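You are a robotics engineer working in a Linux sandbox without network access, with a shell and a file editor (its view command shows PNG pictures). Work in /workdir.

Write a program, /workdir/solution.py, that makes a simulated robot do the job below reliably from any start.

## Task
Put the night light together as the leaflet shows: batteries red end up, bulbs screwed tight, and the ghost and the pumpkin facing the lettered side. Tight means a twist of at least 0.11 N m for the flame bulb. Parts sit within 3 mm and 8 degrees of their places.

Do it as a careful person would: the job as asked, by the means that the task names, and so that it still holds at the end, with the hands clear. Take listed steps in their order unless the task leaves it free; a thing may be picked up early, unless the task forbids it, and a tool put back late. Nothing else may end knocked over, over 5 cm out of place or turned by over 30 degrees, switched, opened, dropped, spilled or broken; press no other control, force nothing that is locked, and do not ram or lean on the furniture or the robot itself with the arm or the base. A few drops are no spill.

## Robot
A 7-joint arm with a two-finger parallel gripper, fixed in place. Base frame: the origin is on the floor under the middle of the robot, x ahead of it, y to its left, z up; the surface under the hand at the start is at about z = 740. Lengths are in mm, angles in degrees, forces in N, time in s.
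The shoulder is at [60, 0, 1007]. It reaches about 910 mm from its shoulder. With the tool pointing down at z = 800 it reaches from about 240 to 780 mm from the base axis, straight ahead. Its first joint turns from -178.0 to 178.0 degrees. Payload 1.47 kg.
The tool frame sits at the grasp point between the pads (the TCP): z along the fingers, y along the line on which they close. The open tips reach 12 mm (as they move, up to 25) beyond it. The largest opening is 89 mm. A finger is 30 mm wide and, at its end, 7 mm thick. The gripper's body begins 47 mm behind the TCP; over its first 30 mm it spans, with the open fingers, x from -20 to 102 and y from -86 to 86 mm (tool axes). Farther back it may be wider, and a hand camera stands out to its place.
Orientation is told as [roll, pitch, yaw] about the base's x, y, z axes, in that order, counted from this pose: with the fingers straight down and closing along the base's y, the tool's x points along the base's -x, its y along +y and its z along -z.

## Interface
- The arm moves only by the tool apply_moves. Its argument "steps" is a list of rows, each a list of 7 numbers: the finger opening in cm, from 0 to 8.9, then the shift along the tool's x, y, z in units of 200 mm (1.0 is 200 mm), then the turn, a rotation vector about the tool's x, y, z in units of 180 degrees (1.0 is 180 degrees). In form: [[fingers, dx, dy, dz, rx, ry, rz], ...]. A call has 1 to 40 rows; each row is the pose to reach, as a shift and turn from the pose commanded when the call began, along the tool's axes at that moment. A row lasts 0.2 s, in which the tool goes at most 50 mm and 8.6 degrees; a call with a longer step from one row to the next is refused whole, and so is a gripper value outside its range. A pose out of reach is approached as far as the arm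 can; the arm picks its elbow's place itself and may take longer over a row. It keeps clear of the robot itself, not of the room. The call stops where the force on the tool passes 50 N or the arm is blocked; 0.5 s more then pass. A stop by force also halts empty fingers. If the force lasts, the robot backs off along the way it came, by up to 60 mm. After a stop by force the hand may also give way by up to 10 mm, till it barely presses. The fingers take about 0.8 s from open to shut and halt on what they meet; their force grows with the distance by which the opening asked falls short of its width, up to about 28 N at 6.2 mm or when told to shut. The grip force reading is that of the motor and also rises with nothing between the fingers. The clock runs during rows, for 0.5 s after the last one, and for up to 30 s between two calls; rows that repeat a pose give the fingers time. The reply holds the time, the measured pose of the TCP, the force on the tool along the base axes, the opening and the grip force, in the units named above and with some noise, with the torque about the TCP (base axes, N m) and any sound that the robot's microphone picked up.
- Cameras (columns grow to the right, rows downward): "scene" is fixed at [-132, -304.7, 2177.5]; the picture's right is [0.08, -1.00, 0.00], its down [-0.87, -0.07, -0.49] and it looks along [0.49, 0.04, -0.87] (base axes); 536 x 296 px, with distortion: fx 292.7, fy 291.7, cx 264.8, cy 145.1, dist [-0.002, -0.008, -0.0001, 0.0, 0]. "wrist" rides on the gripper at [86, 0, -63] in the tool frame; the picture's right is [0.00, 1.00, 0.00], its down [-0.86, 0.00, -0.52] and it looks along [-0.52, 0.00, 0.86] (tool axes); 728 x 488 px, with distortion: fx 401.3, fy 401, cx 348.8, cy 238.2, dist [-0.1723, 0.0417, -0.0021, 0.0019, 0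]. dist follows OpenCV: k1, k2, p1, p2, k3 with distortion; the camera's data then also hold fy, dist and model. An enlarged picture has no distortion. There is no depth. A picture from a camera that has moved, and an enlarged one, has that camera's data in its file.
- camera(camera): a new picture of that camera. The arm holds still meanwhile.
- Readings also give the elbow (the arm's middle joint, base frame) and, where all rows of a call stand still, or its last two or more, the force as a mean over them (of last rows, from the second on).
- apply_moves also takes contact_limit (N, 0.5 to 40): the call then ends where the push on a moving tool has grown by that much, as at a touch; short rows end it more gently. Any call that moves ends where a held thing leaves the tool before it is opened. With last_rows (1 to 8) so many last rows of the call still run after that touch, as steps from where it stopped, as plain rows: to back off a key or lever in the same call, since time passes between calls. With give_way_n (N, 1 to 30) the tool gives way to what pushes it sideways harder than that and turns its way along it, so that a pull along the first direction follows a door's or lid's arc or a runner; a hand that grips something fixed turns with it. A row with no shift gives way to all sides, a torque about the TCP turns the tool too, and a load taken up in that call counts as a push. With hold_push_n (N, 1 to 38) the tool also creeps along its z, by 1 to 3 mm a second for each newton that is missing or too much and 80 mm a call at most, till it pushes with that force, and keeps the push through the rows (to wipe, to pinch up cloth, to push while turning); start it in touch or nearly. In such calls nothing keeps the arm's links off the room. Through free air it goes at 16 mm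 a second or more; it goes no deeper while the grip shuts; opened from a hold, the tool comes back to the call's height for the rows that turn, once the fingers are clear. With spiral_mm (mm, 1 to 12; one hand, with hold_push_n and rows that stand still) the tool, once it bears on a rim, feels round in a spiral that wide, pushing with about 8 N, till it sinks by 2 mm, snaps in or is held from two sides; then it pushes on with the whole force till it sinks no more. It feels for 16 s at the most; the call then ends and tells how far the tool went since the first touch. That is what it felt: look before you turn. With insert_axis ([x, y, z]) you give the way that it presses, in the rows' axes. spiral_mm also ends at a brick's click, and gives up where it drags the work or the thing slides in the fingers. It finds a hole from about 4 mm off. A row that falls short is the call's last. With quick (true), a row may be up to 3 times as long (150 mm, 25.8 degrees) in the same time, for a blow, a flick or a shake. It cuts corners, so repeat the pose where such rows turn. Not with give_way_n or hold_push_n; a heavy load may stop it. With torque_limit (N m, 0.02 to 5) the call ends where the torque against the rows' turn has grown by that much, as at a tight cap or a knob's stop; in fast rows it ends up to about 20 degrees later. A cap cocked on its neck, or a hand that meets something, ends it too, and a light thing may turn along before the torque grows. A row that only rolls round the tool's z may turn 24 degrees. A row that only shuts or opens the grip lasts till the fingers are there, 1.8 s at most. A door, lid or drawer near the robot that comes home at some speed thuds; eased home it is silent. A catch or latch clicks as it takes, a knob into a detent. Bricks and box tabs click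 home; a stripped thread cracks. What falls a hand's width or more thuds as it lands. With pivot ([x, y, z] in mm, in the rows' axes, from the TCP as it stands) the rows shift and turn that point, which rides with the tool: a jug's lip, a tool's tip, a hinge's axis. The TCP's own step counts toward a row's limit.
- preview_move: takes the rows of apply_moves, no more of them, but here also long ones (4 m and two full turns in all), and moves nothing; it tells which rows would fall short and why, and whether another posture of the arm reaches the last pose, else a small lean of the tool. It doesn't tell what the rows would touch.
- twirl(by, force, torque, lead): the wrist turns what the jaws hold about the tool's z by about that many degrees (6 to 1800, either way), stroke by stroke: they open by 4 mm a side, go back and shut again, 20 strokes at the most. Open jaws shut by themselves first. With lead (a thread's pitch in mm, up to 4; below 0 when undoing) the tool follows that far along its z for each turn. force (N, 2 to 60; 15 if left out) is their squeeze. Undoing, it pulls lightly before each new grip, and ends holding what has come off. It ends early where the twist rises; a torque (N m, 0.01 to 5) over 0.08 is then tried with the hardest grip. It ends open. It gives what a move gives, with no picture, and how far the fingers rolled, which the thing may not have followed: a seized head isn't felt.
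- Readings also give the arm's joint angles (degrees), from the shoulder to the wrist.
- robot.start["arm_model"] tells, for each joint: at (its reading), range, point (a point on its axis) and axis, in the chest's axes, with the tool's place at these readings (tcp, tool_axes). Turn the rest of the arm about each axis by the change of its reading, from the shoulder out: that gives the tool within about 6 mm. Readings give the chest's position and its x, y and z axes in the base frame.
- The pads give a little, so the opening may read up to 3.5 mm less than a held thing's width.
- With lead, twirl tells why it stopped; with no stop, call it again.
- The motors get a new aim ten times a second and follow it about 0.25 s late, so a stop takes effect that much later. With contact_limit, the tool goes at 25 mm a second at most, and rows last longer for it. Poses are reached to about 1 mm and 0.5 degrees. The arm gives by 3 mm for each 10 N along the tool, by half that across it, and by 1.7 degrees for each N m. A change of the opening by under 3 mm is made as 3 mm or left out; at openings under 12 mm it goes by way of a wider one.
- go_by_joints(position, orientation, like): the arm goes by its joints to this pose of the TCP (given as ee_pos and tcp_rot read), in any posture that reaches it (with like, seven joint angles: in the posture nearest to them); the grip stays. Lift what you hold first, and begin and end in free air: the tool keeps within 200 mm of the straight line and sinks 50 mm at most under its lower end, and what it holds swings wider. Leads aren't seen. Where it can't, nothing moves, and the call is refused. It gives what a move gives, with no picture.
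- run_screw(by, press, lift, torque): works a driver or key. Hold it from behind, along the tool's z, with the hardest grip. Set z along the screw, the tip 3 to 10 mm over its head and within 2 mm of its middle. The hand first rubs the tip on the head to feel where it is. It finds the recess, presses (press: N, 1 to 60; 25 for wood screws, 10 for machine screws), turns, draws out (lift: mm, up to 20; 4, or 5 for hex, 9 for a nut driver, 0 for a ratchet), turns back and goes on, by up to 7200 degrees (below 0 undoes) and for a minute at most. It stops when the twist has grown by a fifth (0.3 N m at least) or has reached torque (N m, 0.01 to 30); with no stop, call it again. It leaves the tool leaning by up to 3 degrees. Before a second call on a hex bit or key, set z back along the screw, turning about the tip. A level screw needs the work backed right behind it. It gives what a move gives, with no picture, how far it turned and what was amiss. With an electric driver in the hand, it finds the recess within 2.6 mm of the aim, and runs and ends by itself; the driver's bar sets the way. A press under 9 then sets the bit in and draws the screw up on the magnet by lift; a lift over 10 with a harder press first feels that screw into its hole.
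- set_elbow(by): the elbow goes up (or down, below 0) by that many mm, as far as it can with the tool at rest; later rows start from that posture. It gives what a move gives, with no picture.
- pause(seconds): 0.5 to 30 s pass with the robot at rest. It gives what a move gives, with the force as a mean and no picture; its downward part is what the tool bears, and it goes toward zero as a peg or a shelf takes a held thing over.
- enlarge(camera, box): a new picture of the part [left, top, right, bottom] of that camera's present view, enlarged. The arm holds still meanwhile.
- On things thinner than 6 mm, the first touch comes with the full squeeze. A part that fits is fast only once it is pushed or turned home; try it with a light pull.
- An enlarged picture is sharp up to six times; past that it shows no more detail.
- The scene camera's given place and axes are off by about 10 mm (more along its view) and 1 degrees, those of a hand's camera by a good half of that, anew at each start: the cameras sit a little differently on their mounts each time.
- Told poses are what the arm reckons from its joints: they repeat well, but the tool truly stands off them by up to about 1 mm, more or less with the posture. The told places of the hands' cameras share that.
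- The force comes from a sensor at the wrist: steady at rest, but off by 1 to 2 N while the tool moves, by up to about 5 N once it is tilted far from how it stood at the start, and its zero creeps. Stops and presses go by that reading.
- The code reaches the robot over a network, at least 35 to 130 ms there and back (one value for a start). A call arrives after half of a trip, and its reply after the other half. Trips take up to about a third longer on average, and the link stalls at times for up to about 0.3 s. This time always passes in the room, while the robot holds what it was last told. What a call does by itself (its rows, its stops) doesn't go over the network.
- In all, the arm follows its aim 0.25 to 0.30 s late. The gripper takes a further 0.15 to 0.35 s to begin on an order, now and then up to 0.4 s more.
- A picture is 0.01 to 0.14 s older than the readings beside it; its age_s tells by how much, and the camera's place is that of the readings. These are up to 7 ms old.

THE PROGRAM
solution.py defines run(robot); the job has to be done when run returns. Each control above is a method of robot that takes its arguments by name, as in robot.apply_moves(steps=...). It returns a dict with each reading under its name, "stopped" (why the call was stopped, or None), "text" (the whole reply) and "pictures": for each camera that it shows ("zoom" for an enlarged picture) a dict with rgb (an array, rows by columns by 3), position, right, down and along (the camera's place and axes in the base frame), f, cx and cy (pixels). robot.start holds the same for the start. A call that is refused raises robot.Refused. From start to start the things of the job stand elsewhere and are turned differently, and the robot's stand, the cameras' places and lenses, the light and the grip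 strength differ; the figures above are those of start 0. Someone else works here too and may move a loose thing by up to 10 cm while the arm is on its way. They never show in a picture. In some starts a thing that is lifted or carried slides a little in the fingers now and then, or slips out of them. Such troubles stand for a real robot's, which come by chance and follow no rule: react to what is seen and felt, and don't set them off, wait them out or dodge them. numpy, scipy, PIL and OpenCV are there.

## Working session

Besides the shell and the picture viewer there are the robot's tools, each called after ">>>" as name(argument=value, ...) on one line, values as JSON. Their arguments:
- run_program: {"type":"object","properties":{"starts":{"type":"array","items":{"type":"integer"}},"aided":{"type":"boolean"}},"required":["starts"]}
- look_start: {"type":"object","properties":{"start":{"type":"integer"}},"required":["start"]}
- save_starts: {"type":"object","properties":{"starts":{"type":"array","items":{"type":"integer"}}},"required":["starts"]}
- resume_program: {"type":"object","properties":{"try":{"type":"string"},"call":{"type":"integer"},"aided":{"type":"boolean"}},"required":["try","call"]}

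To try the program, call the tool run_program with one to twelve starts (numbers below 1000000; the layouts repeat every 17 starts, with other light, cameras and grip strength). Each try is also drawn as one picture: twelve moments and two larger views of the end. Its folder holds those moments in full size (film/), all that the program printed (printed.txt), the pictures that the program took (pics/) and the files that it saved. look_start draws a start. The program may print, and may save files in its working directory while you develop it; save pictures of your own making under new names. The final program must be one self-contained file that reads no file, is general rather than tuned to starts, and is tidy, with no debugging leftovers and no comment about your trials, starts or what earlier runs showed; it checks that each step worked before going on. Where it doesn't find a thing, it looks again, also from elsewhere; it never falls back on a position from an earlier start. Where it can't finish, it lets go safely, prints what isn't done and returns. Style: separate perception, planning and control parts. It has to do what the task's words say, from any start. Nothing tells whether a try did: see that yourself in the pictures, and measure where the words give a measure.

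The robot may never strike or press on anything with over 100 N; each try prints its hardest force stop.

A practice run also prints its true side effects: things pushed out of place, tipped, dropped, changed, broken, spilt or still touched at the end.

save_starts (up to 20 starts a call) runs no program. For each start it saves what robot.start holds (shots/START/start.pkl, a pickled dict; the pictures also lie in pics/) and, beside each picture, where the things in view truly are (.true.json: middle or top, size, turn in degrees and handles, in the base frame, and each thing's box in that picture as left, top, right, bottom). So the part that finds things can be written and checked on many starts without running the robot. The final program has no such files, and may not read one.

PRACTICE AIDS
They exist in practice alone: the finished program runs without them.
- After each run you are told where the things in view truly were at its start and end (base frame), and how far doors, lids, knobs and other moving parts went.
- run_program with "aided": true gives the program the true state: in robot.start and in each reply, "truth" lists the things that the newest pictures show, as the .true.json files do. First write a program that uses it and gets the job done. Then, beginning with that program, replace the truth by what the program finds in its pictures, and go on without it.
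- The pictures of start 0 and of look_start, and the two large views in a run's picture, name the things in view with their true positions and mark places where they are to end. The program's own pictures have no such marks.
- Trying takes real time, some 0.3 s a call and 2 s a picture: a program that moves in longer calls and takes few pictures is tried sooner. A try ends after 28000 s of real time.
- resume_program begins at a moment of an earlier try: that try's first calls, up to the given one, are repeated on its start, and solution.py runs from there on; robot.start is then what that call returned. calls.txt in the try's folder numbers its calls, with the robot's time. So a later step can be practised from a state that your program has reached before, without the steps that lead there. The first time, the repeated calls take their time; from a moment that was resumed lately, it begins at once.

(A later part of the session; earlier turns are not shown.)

>>> run_program(starts=[1001,1004,400,401,402,403,404,405,406,407,408,409], aided=true)

```text
start 1001: the program ran to its end; ended at 1052 s after 393 calls; force stops 0; side effects: none; picture: runs/028_start1001/film.png
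truly, at the start (base frame, mm): candle stand middle [459.0, -210.0, 809.0], turned -90.0 degrees; drip collar middle [328.0, -242.0, 755.0], turned 99.0 degrees; battery middle [594.0, -125.0, 747.0], turned -92.0 degrees; drip collar middle [350.0, 98.0, 755.0], turned 2.0 degrees; battery middle [513.0, 190.0, 771.0], turned -6.0 degrees; drip collar middle [297.0, 183.0, 755.0], turned -23.0 degrees; battery middle [546.0, 138.0, 771.0], turned -19.0 degrees; ghost shade middle [396.0, -635.0, 776.0], turned 165.0 degrees; pumpkin shade middle [292.0, -351.0, 774.0], turned -63.0 degrees; candy corn shade middle [278.0, -588.0, 777.0], turned -49.0 degrees; flame bulb middle [491.0, -442.0, 761.0], turned -31.0 degrees; flame bulb middle [603.0, -555.0, 753.0], turned 69.0 degrees; flame bulb middle [344.0, -539.0, 761.0], turned 76.0 degrees; lamp board middle [399.0, -210.0, 751.0], turned -90.0 degrees; night light leaflet middle [737.0, -229.0, 873.0], turned -101.0 degrees
truly, at the end (base frame, mm): candle stand middle [458.0, -209.0, 809.0], turned -89.0 degrees; drip collar middle [457.0, -129.0, 795.0], turned 130.0 degrees; drip collar middle [459.0, -289.0, 795.0], turned -43.0 degrees; drip collar middle [458.0, -209.0, 820.0], turned -85.0 degrees; ghost shade middle [458.0, -130.0, 890.0], turned -90.0 degrees; pumpkin shade middle [458.0, -209.0, 913.0], turned -89.0 degrees; candy corn shade middle [459.0, -289.0, 891.0], turned -2.0 degrees; flame bulb middle [459.0, -289.0, 866.0], turned -140.0 degrees; flame bulb middle [458.0, -209.0, 891.0], turned 90.0 degrees; flame bulb middle [458.0, -129.0, 866.0], turned 27.0 degrees; lamp board middle [399.0, -210.0, 751.0], turned -90.0 degrees; night light leaflet middle [737.0, -229.0, 873.0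], turned -101.0 degrees
The night light is put together.

start 1004: the program ran to its end; ended at 1078 s after 400 calls; force stops 0; side effects: none; picture: runs/028_start1004/film.png
truly, at the start (base frame, mm): candle stand middle [564.0, 317.0, 809.0], turned -28.0 degrees; drip collar middle [412.0, 265.0, 755.0], turned -167.0 degrees; battery middle [295.0, 292.0, 771.0], turned 1.0 degrees; drip collar middle [373.0, 589.0, 755.0], turned -29.0 degrees; battery middle [280.0, 423.0, 771.0], turned 50.0 degrees; drip collar middle [222.0, 527.0, 755.0], turned -107.0 degrees; battery middle [158.0, 455.0, 771.0], turned -116.0 degrees; ghost shade middle [911.0, -88.0, 770.0], turned -112.0 degrees; pumpkin shade middle [535.0, 101.0, 774.0], turned 64.0 degrees; candy corn shade middle [611.0, -28.0, 777.0], turned -135.0 degrees; flame bulb middle [689.0, 98.0, 761.0], turned -5.0 degrees; flame bulb middle [679.0, -44.0, 761.0], turned 66.0 degrees; flame bulb middle [820.0, 134.0, 761.0], turned -79.0 degrees
truly, at the end (base frame, mm): candle stand middle [564.0, 317.0, 809.0], turned -28.0 degrees; drip collar middle [494.0, 354.0, 795.0], turned -159.0 degrees; drip collar middle [635.0, 279.0, 795.0], turned -73.0 degrees; drip collar middle [565.0, 317.0, 820.0], turned -152.0 degrees; ghost shade middle [494.0, 355.0, 890.0], turned -28.0 degrees; pumpkin shade middle [565.0, 317.0, 913.0], turned -28.0 degrees; candy corn shade middle [635.0, 278.0, 891.0], turned -102.0 degrees; flame bulb middle [635.0, 279.0, 866.0], turned -84.0 degrees; flame bulb middle [493.0, 354.0, 866.0], turned 137.0 degrees; flame bulb middle [564.0, 317.0, 891.0], turned -103.0 degrees; lamp board middle [515.0, 236.0, 751.0], turned -46.0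 degrees; night light leaflet middle [709.0, 478.0, 873.0], turned -45.0 degrees
ghost, left tube: the ghost wasn't where it had been seen
The night light is put together.

start 400: the program ran to its end; ended at 972 s after 353 calls; force stops 0; side effects: none; picture: runs/028_start400/film.png
truly, at the start (base frame, mm): candle stand middle [478.0, 312.0, 809.0], turned -45.0 degrees; drip collar middle [361.0, 280.0, 755.0], turned 171.0 degrees; battery middle [254.0, 277.0, 771.0], turned -119.0 degrees; drip collar middle [117.0, 418.0, 755.0], turned 44.0 degrees; battery middle [338.0, 549.0, 771.0], turned -136.0 degrees; drip collar middle [229.0, 494.0, 755.0], turned 118.0 degrees; battery middle [206.0, 568.0, 771.0], turned 141.0 degrees; ghost shade middle [731.0, -64.0, 774.0], turned -52.0 degrees; pumpkin shade middle [477.0, 148.0, 774.0], turned 152.0 degrees; candy corn shade middle [598.0, 28.0, 777.0], turned 114.0 degrees; flame bulb middle [548.0, 66.0, 761.0], turned 15.0 degrees; flame bulb middle [821.0, 72.0, 761.0], turned 111.0 degrees; flame bulb middle [856.0, -7.0, 755.0], turned -119.0 degrees; lamp board middle [436.0, 270.0, 751.0], turned -45.0 degrees; night light leaflet middle [662.0, 474.0, 873.0], turned -50.0 degrees
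truly, at the end (base frame, mm): candle stand middle [479.0, 312.0, 809.0], turned -44.0 degrees; drip collar middle [537.0, 256.0, 795.0], turned 156.0 degrees; drip collar middle [479.0, 312.0, 820.0], turned -2.0 degrees; drip collar middle [422.0, 368.0, 795.0], turned 99.0 degrees; ghost shade middle [422.0, 368.0, 890.0], turned -44.0 degrees; pumpkin shade middle [479.0, 312.0, 913.0], turned -42.0 degrees; candy corn shade middle [536.0, 255.0, 891.0], turned 143.0 degrees; flame bulb middle [479.0, 312.0, 891.0], turned -38.0 degrees; flame bulb middle [422.0, 368.0, 866.0], turned 151.0 degrees; flame bulb middle [536.0, 256.0, 866.0], turned -43.0 degrees; lamp board middle [436.0, 270.0, 751.0], turned -45.0 degrees; night light leaflet middle [662.0, 474.0, 873.0], turned -50.0 degrees
The night light is put together.

start 401: the program ran to its end; ended at 1098 s after 405 calls; force stops 0; side effects: none; picture: runs/028_start401/film.png
truly, at the start (base frame, mm): candle stand middle [548.0, -240.0, 809.0], turned 82.0 degrees; drip collar middle [378.0, -41.0, 755.0], turned 62.0 degrees; battery middle [571.0, -14.0, 771.0], turned 82.0 degrees; drip collar middle [447.0, 196.0, 755.0], turned -157.0 degrees; battery middle [377.0, 191.0, 771.0], turned 44.0 degrees; drip collar middle [337.0, 133.0, 755.0], turned 101.0 degrees; battery middle [529.0, 261.0, 771.0], turned 11.0 degrees; ghost shade middle [481.0, -575.0, 776.0], turned -148.0 degrees; pumpkin shade middle [384.0, -325.0, 774.0], turned 0.0 degrees; candy corn shade middle [498.0, -460.0, 777.0], turned -16.0 degrees; flame bulb middle [338.0, -239.0, 761.0], turned -148.0 degrees; flame bulb middle [416.0, -577.0, 761.0], turned -99.0 degrees; flame bulb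 middle [335.0, -424.0, 761.0], turned -140.0 degrees; lamp board middle [452.0, -165.0, 751.0], turned -90.0 degrees
truly, at the end (base frame, mm): candle stand middle [546.0, -245.0, 809.0], turned 82.0 degrees; drip collar middle [557.0, -166.0, 795.0], turned 39.0 degrees; drip collar middle [536.0, -324.0, 795.0], turned 157.0 degrees; drip collar middle [547.0, -245.0, 820.0], turned 49.0 degrees; ghost shade middle [535.0, -325.0, 890.0], turned 83.0 degrees; pumpkin shade middle [547.0, -245.0, 913.0], turned 82.0 degrees; candy corn shade middle [558.0, -167.0, 891.0], turned 21.0 degrees; flame bulb middle [558.0, -166.0, 866.0], turned 43.0 degrees; flame bulb middle [546.0, -245.0, 891.0], turned 167.0 degrees; flame bulb middle [535.0, -325.0, 866.0], turned -177.0 degrees; lamp board middle [452.0, -172.0, 751.0], turned -90.0 degrees; night light leaflet middle [771.0, -168.0, 873.0], turned -98.0 degrees
collar, left tube: the fingers missed the collar
collar, left tube: the collar wasn't where it had been seen
bulb, left tube: the bulb isn't screwed home
The night light is put together.

start 402: the program ran to its end; ended at 1116 s after 377 calls; force stops 0; side effects: none; picture: runs/028_start402/film.png
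truly, at the start (base frame, mm): candle stand middle [448.0, 352.0, 809.0], turned -53.0 degrees; drip collar middle [380.0, 250.0, 755.0], turned -124.0 degrees; battery middle [544.0, 433.0, 747.0], turned 137.0 degrees; drip collar middle [168.0, 441.0, 755.0], turned 38.0 degrees; drip collar middle [304.0, 634.0, 754.0], turned -120.0 degrees; ghost shade middle [785.0, 54.0, 776.0], turned 53.0 degrees; pumpkin shade middle [496.0, 100.0, 774.0], turned 75.0 degrees; candy corn shade middle [641.0, 1.0, 777.0], turned -134.0 degrees; flame bulb middle [473.0, 194.0, 761.0], turned -6.0 degrees; flame bulb middle [810.0, 169.0, 755.0], turned 16.0 degrees; flame bulb middle [725.0, -95.0, 755.0], turned 180.0 degrees; lamp board middle [431.0, 275.0, 751.0], turned -45.0 degrees; night light leaflet middle [613.0, 546.0, 873.0], turned -53.0 degrees
truly, at the end (base frame, mm): candle stand middle [448.0, 352.0, 809.0], turned -53.0 degrees; drip collar middle [496.0, 288.0, 795.0], turned -132.0 degrees; drip collar middle [399.0, 416.0, 795.0], turned 13.0 degrees; drip collar middle [447.0, 352.0, 820.0], turned -143.0 degrees; ghost shade middle [400.0, 416.0, 890.0], turned -51.0 degrees; pumpkin shade middle [448.0, 352.0, 913.0], turned -51.0 degrees; candy corn shade middle [496.0, 288.0, 891.0], turned -97.0 degrees; flame bulb middle [496.0, 288.0, 866.0], turned -48.0 degrees; flame bulb middle [448.0, 352.0, 891.0], turned -104.0 degrees; flame bulb middle [399.0, 416.0, 866.0], turned 126.0 degrees; lamp board middle [431.0, 275.0, 751.0], turned -45.0 degrees; night light leaflet middle [613.0, 546.0, 873.0], turned -53.0 degrees
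The night light is put together.

start 403: the program ran to its end; ended at 1024 s after 383 calls; force stops 0; side effects: none; picture: runs/028_start403/film.png
truly, at the start (base frame, mm): candle stand middle [529.0, 404.0, 809.0], turned 128.0 degrees; drip collar middle [360.0, 323.0, 755.0], turned 153.0 degrees; battery middle [242.0, 388.0, 771.0], turned -7.0 degrees; drip collar middle [227.0, 524.0, 755.0], turned -51.0 degrees; battery middle [194.0, 665.0, 765.0], turned 152.0 degrees; drip collar middle [127.0, 494.0, 755.0], turned -66.0 degrees; battery middle [102.0, 589.0, 765.0], turned -33.0 degrees; ghost shade middle [801.0, 151.0, 776.0], turned 118.0 degrees; pumpkin shade middle [517.0, 138.0, 774.0], turned 101.0 degrees; candy corn shade middle [687.0, 179.0, 777.0], turned 133.0 degrees; flame bulb middle [672.0, 292.0, 761.0], turned -43.0 degrees; flame bulb middle [742.0, 224.0, 761.0], turned -63.0 degrees; flame bulb middle [886.0, 119.0, 761.0], turned 38.0 degrees; lamp board middle [474.0, 310.0, 751.0], turned -44.0 degrees
truly, at the end (base frame, mm): candle stand middle [528.0, 404.0, 809.0], turned 128.0 degrees; drip collar middle [578.0, 341.0, 795.0], turned 152.0 degrees; drip collar middle [528.0, 405.0, 820.0], turned -112.0 degrees; drip collar middle [479.0, 468.0, 795.0], turned -110.0 degrees; ghost shade middle [577.0, 341.0, 890.0], turned 127.0 degrees; pumpkin shade middle [528.0, 405.0, 913.0], turned 128.0 degrees; candy corn shade middle [479.0, 467.0, 891.0], turned 166.0 degrees; flame bulb middle [578.0, 341.0, 866.0], turned -77.0 degrees; flame bulb middle [479.0, 467.0, 866.0], turned -17.0 degrees; flame bulb middle [528.0, 404.0, 891.0], turned -59.0 degrees; lamp board middle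 [474.0, 310.0, 751.0], turned -44.0 degrees; night light leaflet middle [710.0, 507.0, 873.0], turned -42.0 degrees
bulb, left tube: the bulb isn't screwed home
The night light is put together.

start 404: the program ran to its end; ended at 967 s after 364 calls; force stops 0; side effects: none; picture: runs/028_start404/film.png
truly, at the start (base frame, mm): candle stand middle [505.0, 320.0, 809.0], turned 152.0 degrees; drip collar middle [341.0, 303.0, 755.0], turned -19.0 degrees; battery middle [329.0, 425.0, 771.0], turned 31.0 degrees; drip collar middle [157.0, 445.0, 755.0], turned 41.0 degrees; battery middle [219.0, 589.0, 771.0], turned 55.0 degrees; drip collar middle [186.0, 366.0, 755.0], turned 28.0 degrees; battery middle [356.0, 512.0, 771.0], turned 81.0 degrees; ghost shade middle [789.0, 163.0, 773.0], turned -103.0 degrees; pumpkin shade middle [588.0, 59.0, 774.0], turned 16.0 degrees; candy corn shade middle [833.0, 82.0, 777.0], turned 74.0 degrees; flame bulb middle [528.0, 1.0, 761.0], turned -119.0 degrees; flame bulb middle [744.0, -2.0, 761.0], turned 1.0 degrees; flame bulb middle [725.0, -88.0, 761.0], turned -49.0 degrees; lamp board middle [463.0, 232.0, 751.0], turned -45.0 degrees
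truly, at the end (base frame, mm): candle stand middle [505.0, 320.0, 809.0], turned 152.0 degrees; drip collar middle [435.0, 357.0, 795.0], turned -2.0 degrees; drip collar middle [576.0, 281.0, 795.0], turned -10.0 degrees; drip collar middle [505.0, 320.0, 820.0], turned -16.0 degrees; ghost shade middle [576.0, 282.0, 890.0], turned 150.0 degrees; pumpkin shade middle [505.0, 320.0, 913.0], turned 152.0 degrees; candy corn shade middle [434.0, 357.0, 891.0], turned 106.0 degrees; flame bulb middle [576.0, 282.0, 866.0], turned -70.0 degrees; flame bulb middle [505.0, 320.0, 891.0], turned -173.0 degrees; flame bulb middle [435.0, 357.0, 866.0], turned 86.0 degrees; lamp board middle [463.0, 232.0, 751.0], turned -45.0 degrees; night light leaflet middle [670.0, 504.0, 873.0], turned -40.0 degrees
The night light is put together.

start 405: the program ran to its end; ended at 1056 s after 382 calls; force stops 0; side effects: none; picture: runs/028_start405/film.png
truly, at the start (base frame, mm): candle stand middle [624.0, 278.0, 809.0], turned 118.0 degrees; drip collar middle [410.0, 381.0, 755.0], turned 177.0 degrees; battery middle [391.0, 253.0, 771.0], turned 46.0 degrees; drip collar middle [332.0, 421.0, 755.0], turned -43.0 degrees; battery middle [145.0, 502.0, 765.0], turned -20.0 degrees; drip collar middle [166.0, 418.0, 755.0], turned 104.0 degrees; battery middle [502.0, 531.0, 747.0], turned 135.0 degrees; ghost shade middle [881.0, 118.0, 776.0], turned -139.0 degrees; pumpkin shade middle [514.0, 127.0, 774.0], turned 26.0 degrees; candy corn shade middle [713.0, 58.0, 777.0], turned -180.0 degrees; flame bulb middle [633.0, 95.0, 761.0], turned 79.0 degrees; flame bulb middle [753.0, -117.0, 761.0], turned 11.0 degrees; flame bulb middle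 [663.0, 3.0, 761.0], turned -55.0 degrees; lamp board middle [542.0, 229.0, 751.0], turned -43.0 degrees
truly, at the end (base frame, mm): candle stand middle [624.0, 278.0, 809.0], turned 117.0 degrees; drip collar middle [624.0, 278.0, 820.0], turned 159.0 degrees; drip collar middle [587.0, 349.0, 795.0], turned -78.0 degrees; drip collar middle [661.0, 208.0, 795.0], turned 57.0 degrees; ghost shade middle [661.0, 207.0, 890.0], turned 118.0 degrees; pumpkin shade middle [624.0, 279.0, 913.0], turned 118.0 degrees; candy corn shade middle [586.0, 350.0, 891.0], turned -152.0 degrees; flame bulb middle [587.0, 349.0, 866.0], turned 146.0 degrees; flame bulb middle [624.0, 278.0, 891.0], turned -134.0 degrees; flame bulb middle [661.0, 207.0, 866.0], turned -87.0 degrees; lamp board middle [542.0, 229.0, 751.0], turned -43.0 degrees
The night light is put together.

start 406: the program ran to its end; ended at 1037 s after 377 calls; force stops 0; side effects: none; picture: runs/028_start406/film.png
truly, at the start (base frame, mm): candle stand middle [459.0, -210.0, 809.0], turned -90.0 degrees; drip collar middle [328.0, -242.0, 755.0], turned 99.0 degrees; battery middle [594.0, -125.0, 747.0], turned -92.0 degrees; drip collar middle [350.0, 98.0, 755.0], turned 2.0 degrees; battery middle [513.0, 190.0, 771.0], turned -6.0 degrees; drip collar middle [297.0, 183.0, 755.0], turned -23.0 degrees; battery middle [546.0, 138.0, 771.0], turned -19.0 degrees; ghost shade middle [396.0, -635.0, 776.0], turned 165.0 degrees; pumpkin shade middle [292.0, -351.0, 774.0], turned -63.0 degrees; candy corn shade middle [278.0, -588.0, 777.0], turned -49.0 degrees; flame bulb middle [491.0, -442.0, 761.0], turned -31.0 degrees; flame bulb middle [603.0, -555.0, 753.0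], turned 69.0 degrees; flame bulb middle [344.0, -539.0, 761.0], turned 76.0 degrees; lamp board middle [399.0, -210.0, 751.0], turned -90.0 degrees
truly, at the end (base frame, mm): candle stand middle [459.0, -209.0, 809.0], turned -90.0 degrees; drip collar middle [458.0, -129.0, 795.0], turned 130.0 degrees; drip collar middle [459.0, -289.0, 795.0], turned -28.0 degrees; drip collar middle [459.0, -209.0, 820.0], turned -79.0 degrees; ghost shade middle [458.0, -129.0, 890.0], turned -90.0 degrees; pumpkin shade middle [459.0, -209.0, 914.0], turned -90.0 degrees; candy corn shade middle [460.0, -289.0, 891.0], turned 11.0 degrees; flame bulb middle [459.0, -289.0, 866.0], turned -116.0 degrees; flame bulb middle [459.0, -209.0, 891.0], turned 93.0 degrees; flame bulb middle [458.0, -129.0, 866.0], turned 45.0 degrees; lamp board middle [399.0, -210.0, 751.0], turned -90.0 degrees; night light leaflet middle [737.0, -229.0, 873.0], turned -101.0 degrees
The night light is put together.

start 407: the program ran to its end; ended at 1057 s after 387 calls; force stops 0; side effects: none; picture: runs/028_start407/film.png
truly, at the start (base frame, mm): candle stand middle [367.0, 424.0, 809.0], turned -45.0 degrees; drip collar middle [189.0, 419.0, 755.0], turned 22.0 degrees; battery middle [361.0, 569.0, 771.0], turned -169.0 degrees; drip collar middle [66.0, 475.0, 755.0], turned 158.0 degrees; battery middle [175.0, 692.0, 771.0], turned -32.0 degrees; drip collar middle [154.0, 786.0, 754.0], turned 137.0 degrees; battery middle [168.0, 600.0, 771.0], turned -68.0 degrees; ghost shade middle [590.0, 233.0, 776.0], turned 74.0 degrees; pumpkin shade middle [271.0, 320.0, 774.0], turned 0.0 degrees; candy corn shade middle [540.0, 103.0, 777.0],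 turned -169.0 degrees; flame bulb middle [534.0, 272.0, 761.0], turned 152.0 degrees; flame bulb middle [671.0, 48.0, 755.0], turned 43.0 degrees; flame bulb middle [726.0, 261.0, 753.0], turned 1.0 degrees; lamp board middle [325.0, 381.0, 751.0], turned -45.0 degrees
truly, at the end (base frame, mm): candle stand middle [367.0, 423.0, 809.0], turned -45.0 degrees; drip collar middle [423.0, 366.0, 795.0], turned 31.0 degrees; drip collar middle [310.0, 480.0, 795.0], turned 171.0 degrees; drip collar middle [367.0, 423.0, 820.0], turned 17.0 degrees; ghost shade middle [311.0, 481.0, 890.0], turned -46.0 degrees; pumpkin shade middle [366.0, 423.0, 913.0], turned -45.0 degrees; candy corn shade middle [424.0, 366.0, 891.0], turned -139.0 degrees; flame bulb middle [310.0, 480.0, 866.0], turned 147.0 degrees; flame bulb middle [423.0, 367.0, 866.0], turned -33.0 degrees; flame bulb middle [367.0, 423.0, 891.0], turned -28.0 degrees; lamp board middle [325.0, 381.0, 751.0], turned -45.0 degrees; night light leaflet middle [499.0, 614.0, 873.0], turned -43.0 degrees
collar, right tube: the collar slipped out of the fingers
The night light is put together.

start 408: the program ran to its end; ended at 892 s after 335 calls; force stops 0; side effects: none; picture: runs/028_start408/film.png
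truly, at the start (base frame, mm): candle stand middle [561.0, 163.0, 809.0], turned -132.0 degrees; drip collar middle [448.0, 263.0, 755.0], turned -138.0 degrees; battery middle [527.0, 275.0, 771.0], turned 43.0 degrees; drip collar middle [177.0, 385.0, 755.0], turned 27.0 degrees; drip collar middle [298.0, 429.0, 755.0], turned 135.0 degrees; battery middle [223.0, 346.0, 771.0], turned 40.0 degrees; ghost shade middle [675.0, -131.0, 776.0], turned 50.0 degrees; pumpkin shade middle [584.0, 327.0, 774.0], turned 124.0 degrees; candy corn shade middle [837.0, 4.0, 777.0], turned -122.0 degrees; flame bulb middle [562.0, 34.0, 761.0], turned -66.0 degrees; flame bulb middle [853.0, 148.0, 753.0], turned 35.0 degrees; flame bulb middle [761.0, -118.0, 761.0], turned -177.0 degrees; lamp board middle [501.0, 204.0, 751.0], turned -45.0 degrees
truly, at the end (base frame, mm): candle stand middle [560.0, 163.0, 809.0], turned -133.0 degrees; drip collar middle [615.0, 222.0, 795.0], turned -151.0 degrees; drip collar middle [506.0, 104.0, 795.0], turned -16.0 degrees; drip collar middle [561.0, 163.0, 820.0], turned 93.0 degrees; ghost shade middle [615.0, 221.0, 890.0], turned -133.0 degrees; pumpkin shade middle [560.0, 163.0, 913.0], turned -133.0 degrees; candy corn shade middle [506.0, 104.0, 891.0], turned -104.0 degrees; flame bulb middle [615.0, 222.0, 866.0], turned 158.0 degrees; flame bulb middle [560.0, 163.0, 891.0], turned 62.0 degrees; flame bulb middle [506.0, 104.0, 866.0], turned -47.0 degrees; lamp board middle [501.0, 204.0, 751.0], turned -45.0 degrees; night light leaflet middle [698.0, 478.0, 873.0], turned -42.0 degrees
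truly, parts that move: brown carton left bottom flap turns from 90 (shut) to 0 (open) degrees: 0 at the start, 0 to 0 on the way, 0 at the end
The night light is put together.

start 409: the program ran to its end; ended at 1220 s after 468 calls; force stops 0; side effects: none; picture: runs/028_start409/film.png
truly, at the start (base frame, mm): candle stand middle [564.0, 317.0, 809.0], turned -28.0 degrees; drip collar middle [412.0, 265.0, 755.0], turned -167.0 degrees; battery middle [295.0, 292.0, 771.0], turned 1.0 degrees; drip collar middle [373.0, 589.0, 755.0], turned -29.0 degrees; battery middle [280.0, 423.0, 771.0], turned 50.0 degrees; drip collar middle [222.0, 527.0, 755.0], turned -107.0 degrees; battery middle [158.0, 455.0, 771.0], turned -116.0 degrees; ghost shade middle [911.0, -88.0, 770.0], turned -112.0 degrees; pumpkin shade middle [535.0, 101.0, 774.0], turned 64.0 degrees; candy corn shade middle [611.0, -28.0, 777.0], turned -135.0 degrees; flame bulb middle [689.0, 98.0, 761.0], turned -5.0 degrees; flame bulb middle [679.0, -44.0, 761.0], turned 66.0 degrees; flame bulb middle [820.0, 134.0, 761.0], turned -79.0 degrees; lamp board middle [515.0, 236.0, 751.0], turned -46.0 degrees
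truly, at the end (base frame, mm): candle stand middle [564.0, 316.0, 809.0], turned -28.0 degrees; drip collar middle [494.0, 354.0, 795.0], turned -165.0 degrees; drip collar middle [635.0, 278.0, 795.0], turned -86.0 degrees; drip collar middle [563.0, 316.0, 820.0], turned -169.0 degrees; ghost shade middle [494.0, 354.0, 890.0], turned -29.0 degrees; pumpkin shade middle [564.0, 316.0, 914.0], turned -28.0 degrees; candy corn shade middle [634.0, 279.0, 891.0], turned -85.0 degrees; flame bulb middle [634.0, 278.0, 866.0], turned -82.0 degrees; flame bulb middle [493.0, 354.0, 866.0], turned 121.0 degrees; flame bulb middle [564.0, 316.0, 891.0], turned -97.0 degrees; lamp board middle [515.0, 236.0, 751.0], turned -46.0 degrees; night light leaflet middle [709.0, 478.0, 873.0], turned -45.0 degrees
The night light is put together.
```

```bash
cd /workdir; ls; ls src dev; wc -l src/*; cat dev/mk.sh; ls runs | tail -30
```

```text
__pycache__
dev
pics
runs
shots
solution.py
src
start0
dev:
ba.py
base.py
data.py
drops.py
e1.py
e2.py
e3.py
e4.py
e5.py
e5lib.py
e6.py
e7.py
e8.py
e9.py
fit0.py
fit1.py
fit2.py
mk.sh
mont.py
replay.py
sub.py
t_cal.py
t_face.py
t_false.py
t_find.py
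t_hand.py
t_lying.py
t_plan.py
t_reloc.py
t_stress.py
t_survey.py
t_true.py
tools.py
trace.py
xlib.py

src:
a_geom.py
b_models.py
c_view.py
d1_mat.py
d2_find.py
e_calib.py
f_kin.py
g_plan.py
h_grasp.py
k_hand.py
l_mover.py
m_scout.py
n_job.py
   215 src/a_geom.py
   238 src/b_models.py
   240 src/c_view.py
    61 src/d1_mat.py
   460 src/d2_find.py
    76 src/e_calib.py
    63 src/f_kin.py
   155 src/g_plan.py
   275 src/h_grasp.py
   117 src/k_hand.py
    84 src/l_mover.py
   185 src/m_scout.py
   283 src/n_job.py
  2452 total
#!/bin/bash
cd /workdir; cat src/*.py "$@" > solution.py; python3 -m py_compile solution.py
026_start228
026_start229
026_start239
026_start246
026_start268
026_start31
027_start1000
027_start1001
027_start1002
027_start1003
027_start1004
027_start1005
027_start1006
027_start1007
027_start1008
027_start1009
027_start1010
027_start1011
028_start1001
028_start1004
028_start400
028_start401
028_start402
028_start403
028_start404
028_start405
028_start406
028_start407
028_start408
028_start409
```

```bash
cd /workdir; cat src/n_job.py
```

```text
# =============================================================================
# The job
# =============================================================================

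# The leaflet's order; the outer candles go first, as they are lower than the middle one.
STEPS = [*product(("collar", "battery", "bulb"), (0, 2, 1)),
         ("ghost", 0), ("corn", 2), ("pumpkin", 1)]
TUBE_NAMES = ("left", "middle", "right")
MOST_TRIES = 10
SEAT_TOLERANCE, FACE_TOLERANCE = 2.8, 4.5


class Assembler:
    """Puts the parts on their tubes, and checks each before it goes on."""

    def __init__(self, robot):
        self.hand, self.world = Hand(robot), World()
        self.planner = Planner(self.hand.model, self.world, self.hand.told_mount)
        self.mover = Mover(self.hand, self.planner)
        self.scout = Scout(self.mover)

    def undone(self):
        return [(kind, tube) for kind, tube in STEPS
                if not any(thing.checked for thing in self.world.on_tube(tube, kind))]

    def assemble(self):
        """Does the steps in their order. A tube on which one fails gets no further parts."""
        barred = set()
        for kind, tube in self.undone():
            if tube not in barred and not self.complete(kind, tube):
                barred.add(tube)

    def review(self):
        """Checks the shades once more, now that all work about them is over."""
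        for kind, tube in STEPS[-3:]:
            for shade in self.world.on_tube(tube, kind):
                shade.checked = False
                self.complete(kind, tube)

    def complete(self, kind, tube):
        for _ in range(MOST_TRIES):
            try:
                self.attempt(kind, tube)
                return True
            except Setback as setback:
                print(f"{kind}, {TUBE_NAMES[tube]} tube: {setback}")
        return False

    def attempt(self, kind, tube):
        """Takes this step on from wherever it stands."""
        world = self.world
        if world.load is not None:
            self.park(world.load)
        if world.stand_lost:
            self.scout.search()
        if world.missing(kind) and not world.on_tube(tube, kind):
            self.look_on_tube(kind, tube)
        fresh = not world.on_tube(tube, kind)
        if fresh:
            self.fit(self.fetch(kind, tube), tube)
        thing = world.on_tube(tube, kind)[0]
        if not thing.tight:
            self.screw(thing)
        self.inspect(thing, from_here=fresh)
        thing.checked = True

    def look_on_tube(self, kind, tube):
        """A part that is missing may have slipped onto its tube."""
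        thing = Thing(kind, self.world.tube_top(tube).shifted(KINDS[kind].heights[2] * UP))
        thing.tube = tube
        self.world.things.append(thing)
        try:
            present = self.scout.find_on_stand(thing, sides=(0,))
        finally:
            self.world.things.remove(thing)
        if present:
            self.world.things.append(thing)

    def fetch(self, kind, tube):
        """Returns a part of this kind, held so that it can go on the tube."""
        for _ in range(5):
            if self.world.losses or not self.world.loose(kind):
                self.scout.search()
            if not self.world.loose(kind):
                raise Setback("the part isn't found")
            for thing in self.world.loose(kind):
                if not thing.face_known:
                    self.scout.find_face(thing)
            grasp = self.planner.next_grasp(kind, tube)
            if grasp is None:
                self.scout.give_up(self.world.loose(kind)[0], "is out of the hand's reach")
            try:
                taken = self.take(grasp)
            except Setback:
                grasp.thing.failures.append(grasp.tool.R)
                raise
            if taken and grasp.fitting:
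                return grasp.thing
            if taken:
                self.park(grasp.thing)
        raise Setback("no good grasp was found")

    def take(self, grasp):
        """Looks at a thing from above and lifts it. Returns False if it calls for a new plan."""
        thing, planned, world = grasp.thing, grasp.tool, self.world
        self.hand.asked_opening = grasp.opening
        self.mover.travel(planned.shifted(HOVER * approach(planned)))
        view = self.hand.look()
        self.scout.confirm(view, thing)
        gone = vanished([view], world)
        for other in gone:
            world.lose(other)
        if gone or not grasp.tool.close_to(planned, 7, 10):
            return False
        rise = 110 if world.perched(thing) else 50
        self.mover.grip(grasp)
        self.mover.shift(rise * UP, step=15)
        return True

    def check_grip(self, view, thing):
        if not find_in_hand(view, self.world, thing):
            raise Setback(f"the {thing.kind} doesn't sit well in the fingers")
        if thing.kind in FACES:
            read_face([view], self.world, thing)

    def park(self, thing):
        """Puts the held thing down on a free place of the mat."""
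        hand, goal = self.hand, self.planner.parking(thing, thing.held, self.hand.opening)[0]
        goal = goal or self.planner.any_place(thing)
        self.mover.travel(goal.shifted(50 * UP) @ thing.held.inverse())
        find_in_hand(hand.look(), self.world, thing)
        tool = goal @ thing.held.inverse()
        self.mover.go(tool.shifted(50 * UP))
        if not self.mover.go(tool.shifted(8 * UP), step=4, contact_limit=3):
            self.mover.go(tool.shifted(-12 * UP), step=1, contact_limit=2.5)
        self.mover.release()
        thing.parked = True

    def placed(self, thing, top, height):
        """The pose of a part on a tube's axis, turned no more than it must be."""
        R = top.R @ turn(UP, thing.spin) if thing.kind in FACES else thing.pose.upright().R
        return Pose(top.p + height * UP, R)

    def bring(self, thing, tube):
        """Carries the held part to over its tube, and finds both there."""
        world, height, just_found = self.world, KINDS[thing.kind].heights[0] + 35, False
        for _ in range(4):
            goal = self.planner.fitting(thing, thing.held, self.hand.opening, tube,
                                        self.hand.joints)[0]
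            if goal is None:
                break
            thing.spin = heading(world.stand.R.T @ goal.R @ EX)
            self.mover.travel(Pose(world.tube_top(tube).p + height * UP, goal.R)
                              @ thing.held.inverse())
            view = self.hand.look()
            self.check_grip(view, thing)
            if not (follow_stand(view, world) or just_found):
                self.scout.recover_stand()
                just_found = True
            elif thing.pose.close_to(self.placed(thing, world.tube_top(tube), height), 7, 8):
                return
        raise Setback(f"the {thing.kind} can't go on its tube in this grasp")

    def fit(self, thing, tube):
        """Puts the held part on its tube and lets go."""
        world, (entering, _, let_go, seated) = self.world, KINDS[thing.kind].heights
        for farther in (0, -1.5, 1.5, 0, -3, 3):  # along the view, where the picture tells least
            self.bring(thing, tube)
            top, gap = world.tube_top(tube), 25 if thing.kind == "collar" else 10
            self.mover.go(self.placed(thing, top, entering + gap) @ thing.held.inverse())
            view = self.hand.look_at(surroundings(thing.cloud, top(TUBE.cloud * [1, 1, 0.6])))
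            self.check_grip(view, thing)
            top, share = find_candle([view], world, tube)
            aside = farther * level(heading(top.p - view.eye))
            if share > 0.4 and self.lower(thing, top.shifted(aside)):
                self.mover.release()
                thing.tube = tube
                thing.pose = self.placed(thing, top, seated if thing.tight else let_go)
                return
        raise Setback(f"the {thing.kind} doesn't go on")

    def lower(self, thing, top):
        """Feels the held part down onto a tube. If it doesn't engage, lifts it off again."""
        entering, engaged, _, _ = KINDS[thing.kind].heights
        tool = self.placed(thing, top, 0) @ thing.held.inverse()
        self.mover.go(tool.shifted((entering + 6) * UP))
        self.mover.go(tool.shifted((entering + 4) * UP))
        release, before = self.planner.release_height(thing, top), np.inf
        stopped = self.mover.go(tool.shifted(release * UP), step=1.5, contact_limit=4)
        while stopped and release + 2 < thing.pose.p[2] - top.p[2] < before - 0.7:
            before = thing.pose.p[2] - top.p[2]
            stopped = self.mover.shift((release - before) * UP, step=1.0, contact_limit=4)
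        height = thing.pose.p[2] - top.p[2]
        if height > engaged:
            self.mover.shift((entering + 15 - height) * UP, step=8)
        return height <= engaged

    def screw(self, bulb):
        """Takes a bulb that sits on its tube from above, and turns it tight."""
        hand, tool = self.hand, self.planner.screwing(bulb, self.hand.joints)
        if tool is None:
            raise Setback("the hand has no way to the bulb")
        hand.asked_opening, foot = 46.0, bulb.pose.p
        self.mover.travel(tool.shifted(50 * UP))
        self.locate(bulb, from_here=True)
        if bulb.tilt > 6 or self.misfit(bulb)[2] > 9:
            self.take_back(bulb, "isn't on its thread")
        if not hand.pose.close_to(tool, 60, 3):
            self.mover.travel(tool.shifted(50 * UP))
        tool = tool.shifted(bulb.pose.p - foot)
        self.mover.go(tool.shifted(45 * UP))
        self.mover.go(tool, step=3, contact_limit=4)
        if hand.pose.close_to(tool, 3, 3):
            self.mover.go(tool)
            bulb.tight = any(hand.twirl(1440, TIGHTENING_TORQUE) for _ in range(3))
            hand.set_fingers(46.0)
        self.mover.shift(55 * UP, step=15)
        if not bulb.tight:
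            raise Setback("the bulb didn't get tight")

    def misfit(self, thing):
        """How far a part is from its seat, in the stand's axes."""
        top = self.world.tube_top(thing.tube)
        return top.local(thing.pose.p) - KINDS[thing.kind].heights[3] * UP

    def locate(self, thing, from_here):
        """Finds a part on its tube; if need be from several sides."""
        if not self.scout.find_on_stand(thing, [None] * from_here + [0, 40, -40]):
            self.world.lose(thing)
            raise Setback(f"the {thing.kind} isn't on its tube")

    def take_back(self, thing, fault):
        """Counts a part as loose again, to be fitted anew."""
        thing.tube, thing.tight = None, thing.kind != "bulb"
        raise Setback(f"the {thing.kind} {fault}")

    def fault(self, thing):
        """What is wrong with how a part sits on its tube, or None."""
        askew = wrap(heading(thing.pose.R[:, 1]) - heading(self.world.stand.R[:, 1]))
        if np.linalg.norm(self.misfit(thing)) > SEAT_TOLERANCE or thing.tilt > 6:
            return "isn't seated"
        if not thing.face_known:
            return "doesn't show its face"
        if thing.kind in FACES and abs(askew) > FACE_TOLERANCE:
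            return f"is turned by {askew:.0f} degrees"
        return None

    def inspect(self, thing, from_here):
        """Checks that a part sits in its place, the right way round. A fault gets a second look."""
        self.locate(thing, from_here)
        if from_here and self.fault(thing):
            self.locate(thing, from_here=False)
        if self.fault(thing) and thing.kind == "bulb":
            thing.tight = False
            raise Setback("the bulb isn't screwed home")
        if self.fault(thing):
            self.take_back(thing, self.fault(thing))
        seat = self.world.tube_top(thing.tube)(KINDS[thing.kind].heights[3] * UP)
        thing.pose = Pose(seat, thing.pose.upright().R)

    def withdraw(self):
        """Puts down whatever the hand still holds, and takes the hand clear."""
        for _ in range(3):
            try:
                if self.world.load is not None:
                    self.park(self.world.load)
                self.mover.travel(self.planner.aloft(self.hand.pose)[0])
                return
            except (Setback, self.hand.robot.Refused) as trouble:
                print(f"withdrawing: {trouble}")


def run(robot):
    assembler = Assembler(robot)
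    try:
        assembler.scout.survey()
        assembler.assemble()
        assembler.review()
    except Exception as trouble:  # whatever it is, the hand lets go safely first
        print(f"Giving up: {trouble!r}")
    assembler.withdraw()
    undone = [f"{kind} on the {TUBE_NAMES[tube]} tube" for kind, tube in assembler.undone()]
    print("Not done: " + ", ".join(undone) if undone else "The night light is put together.")
```

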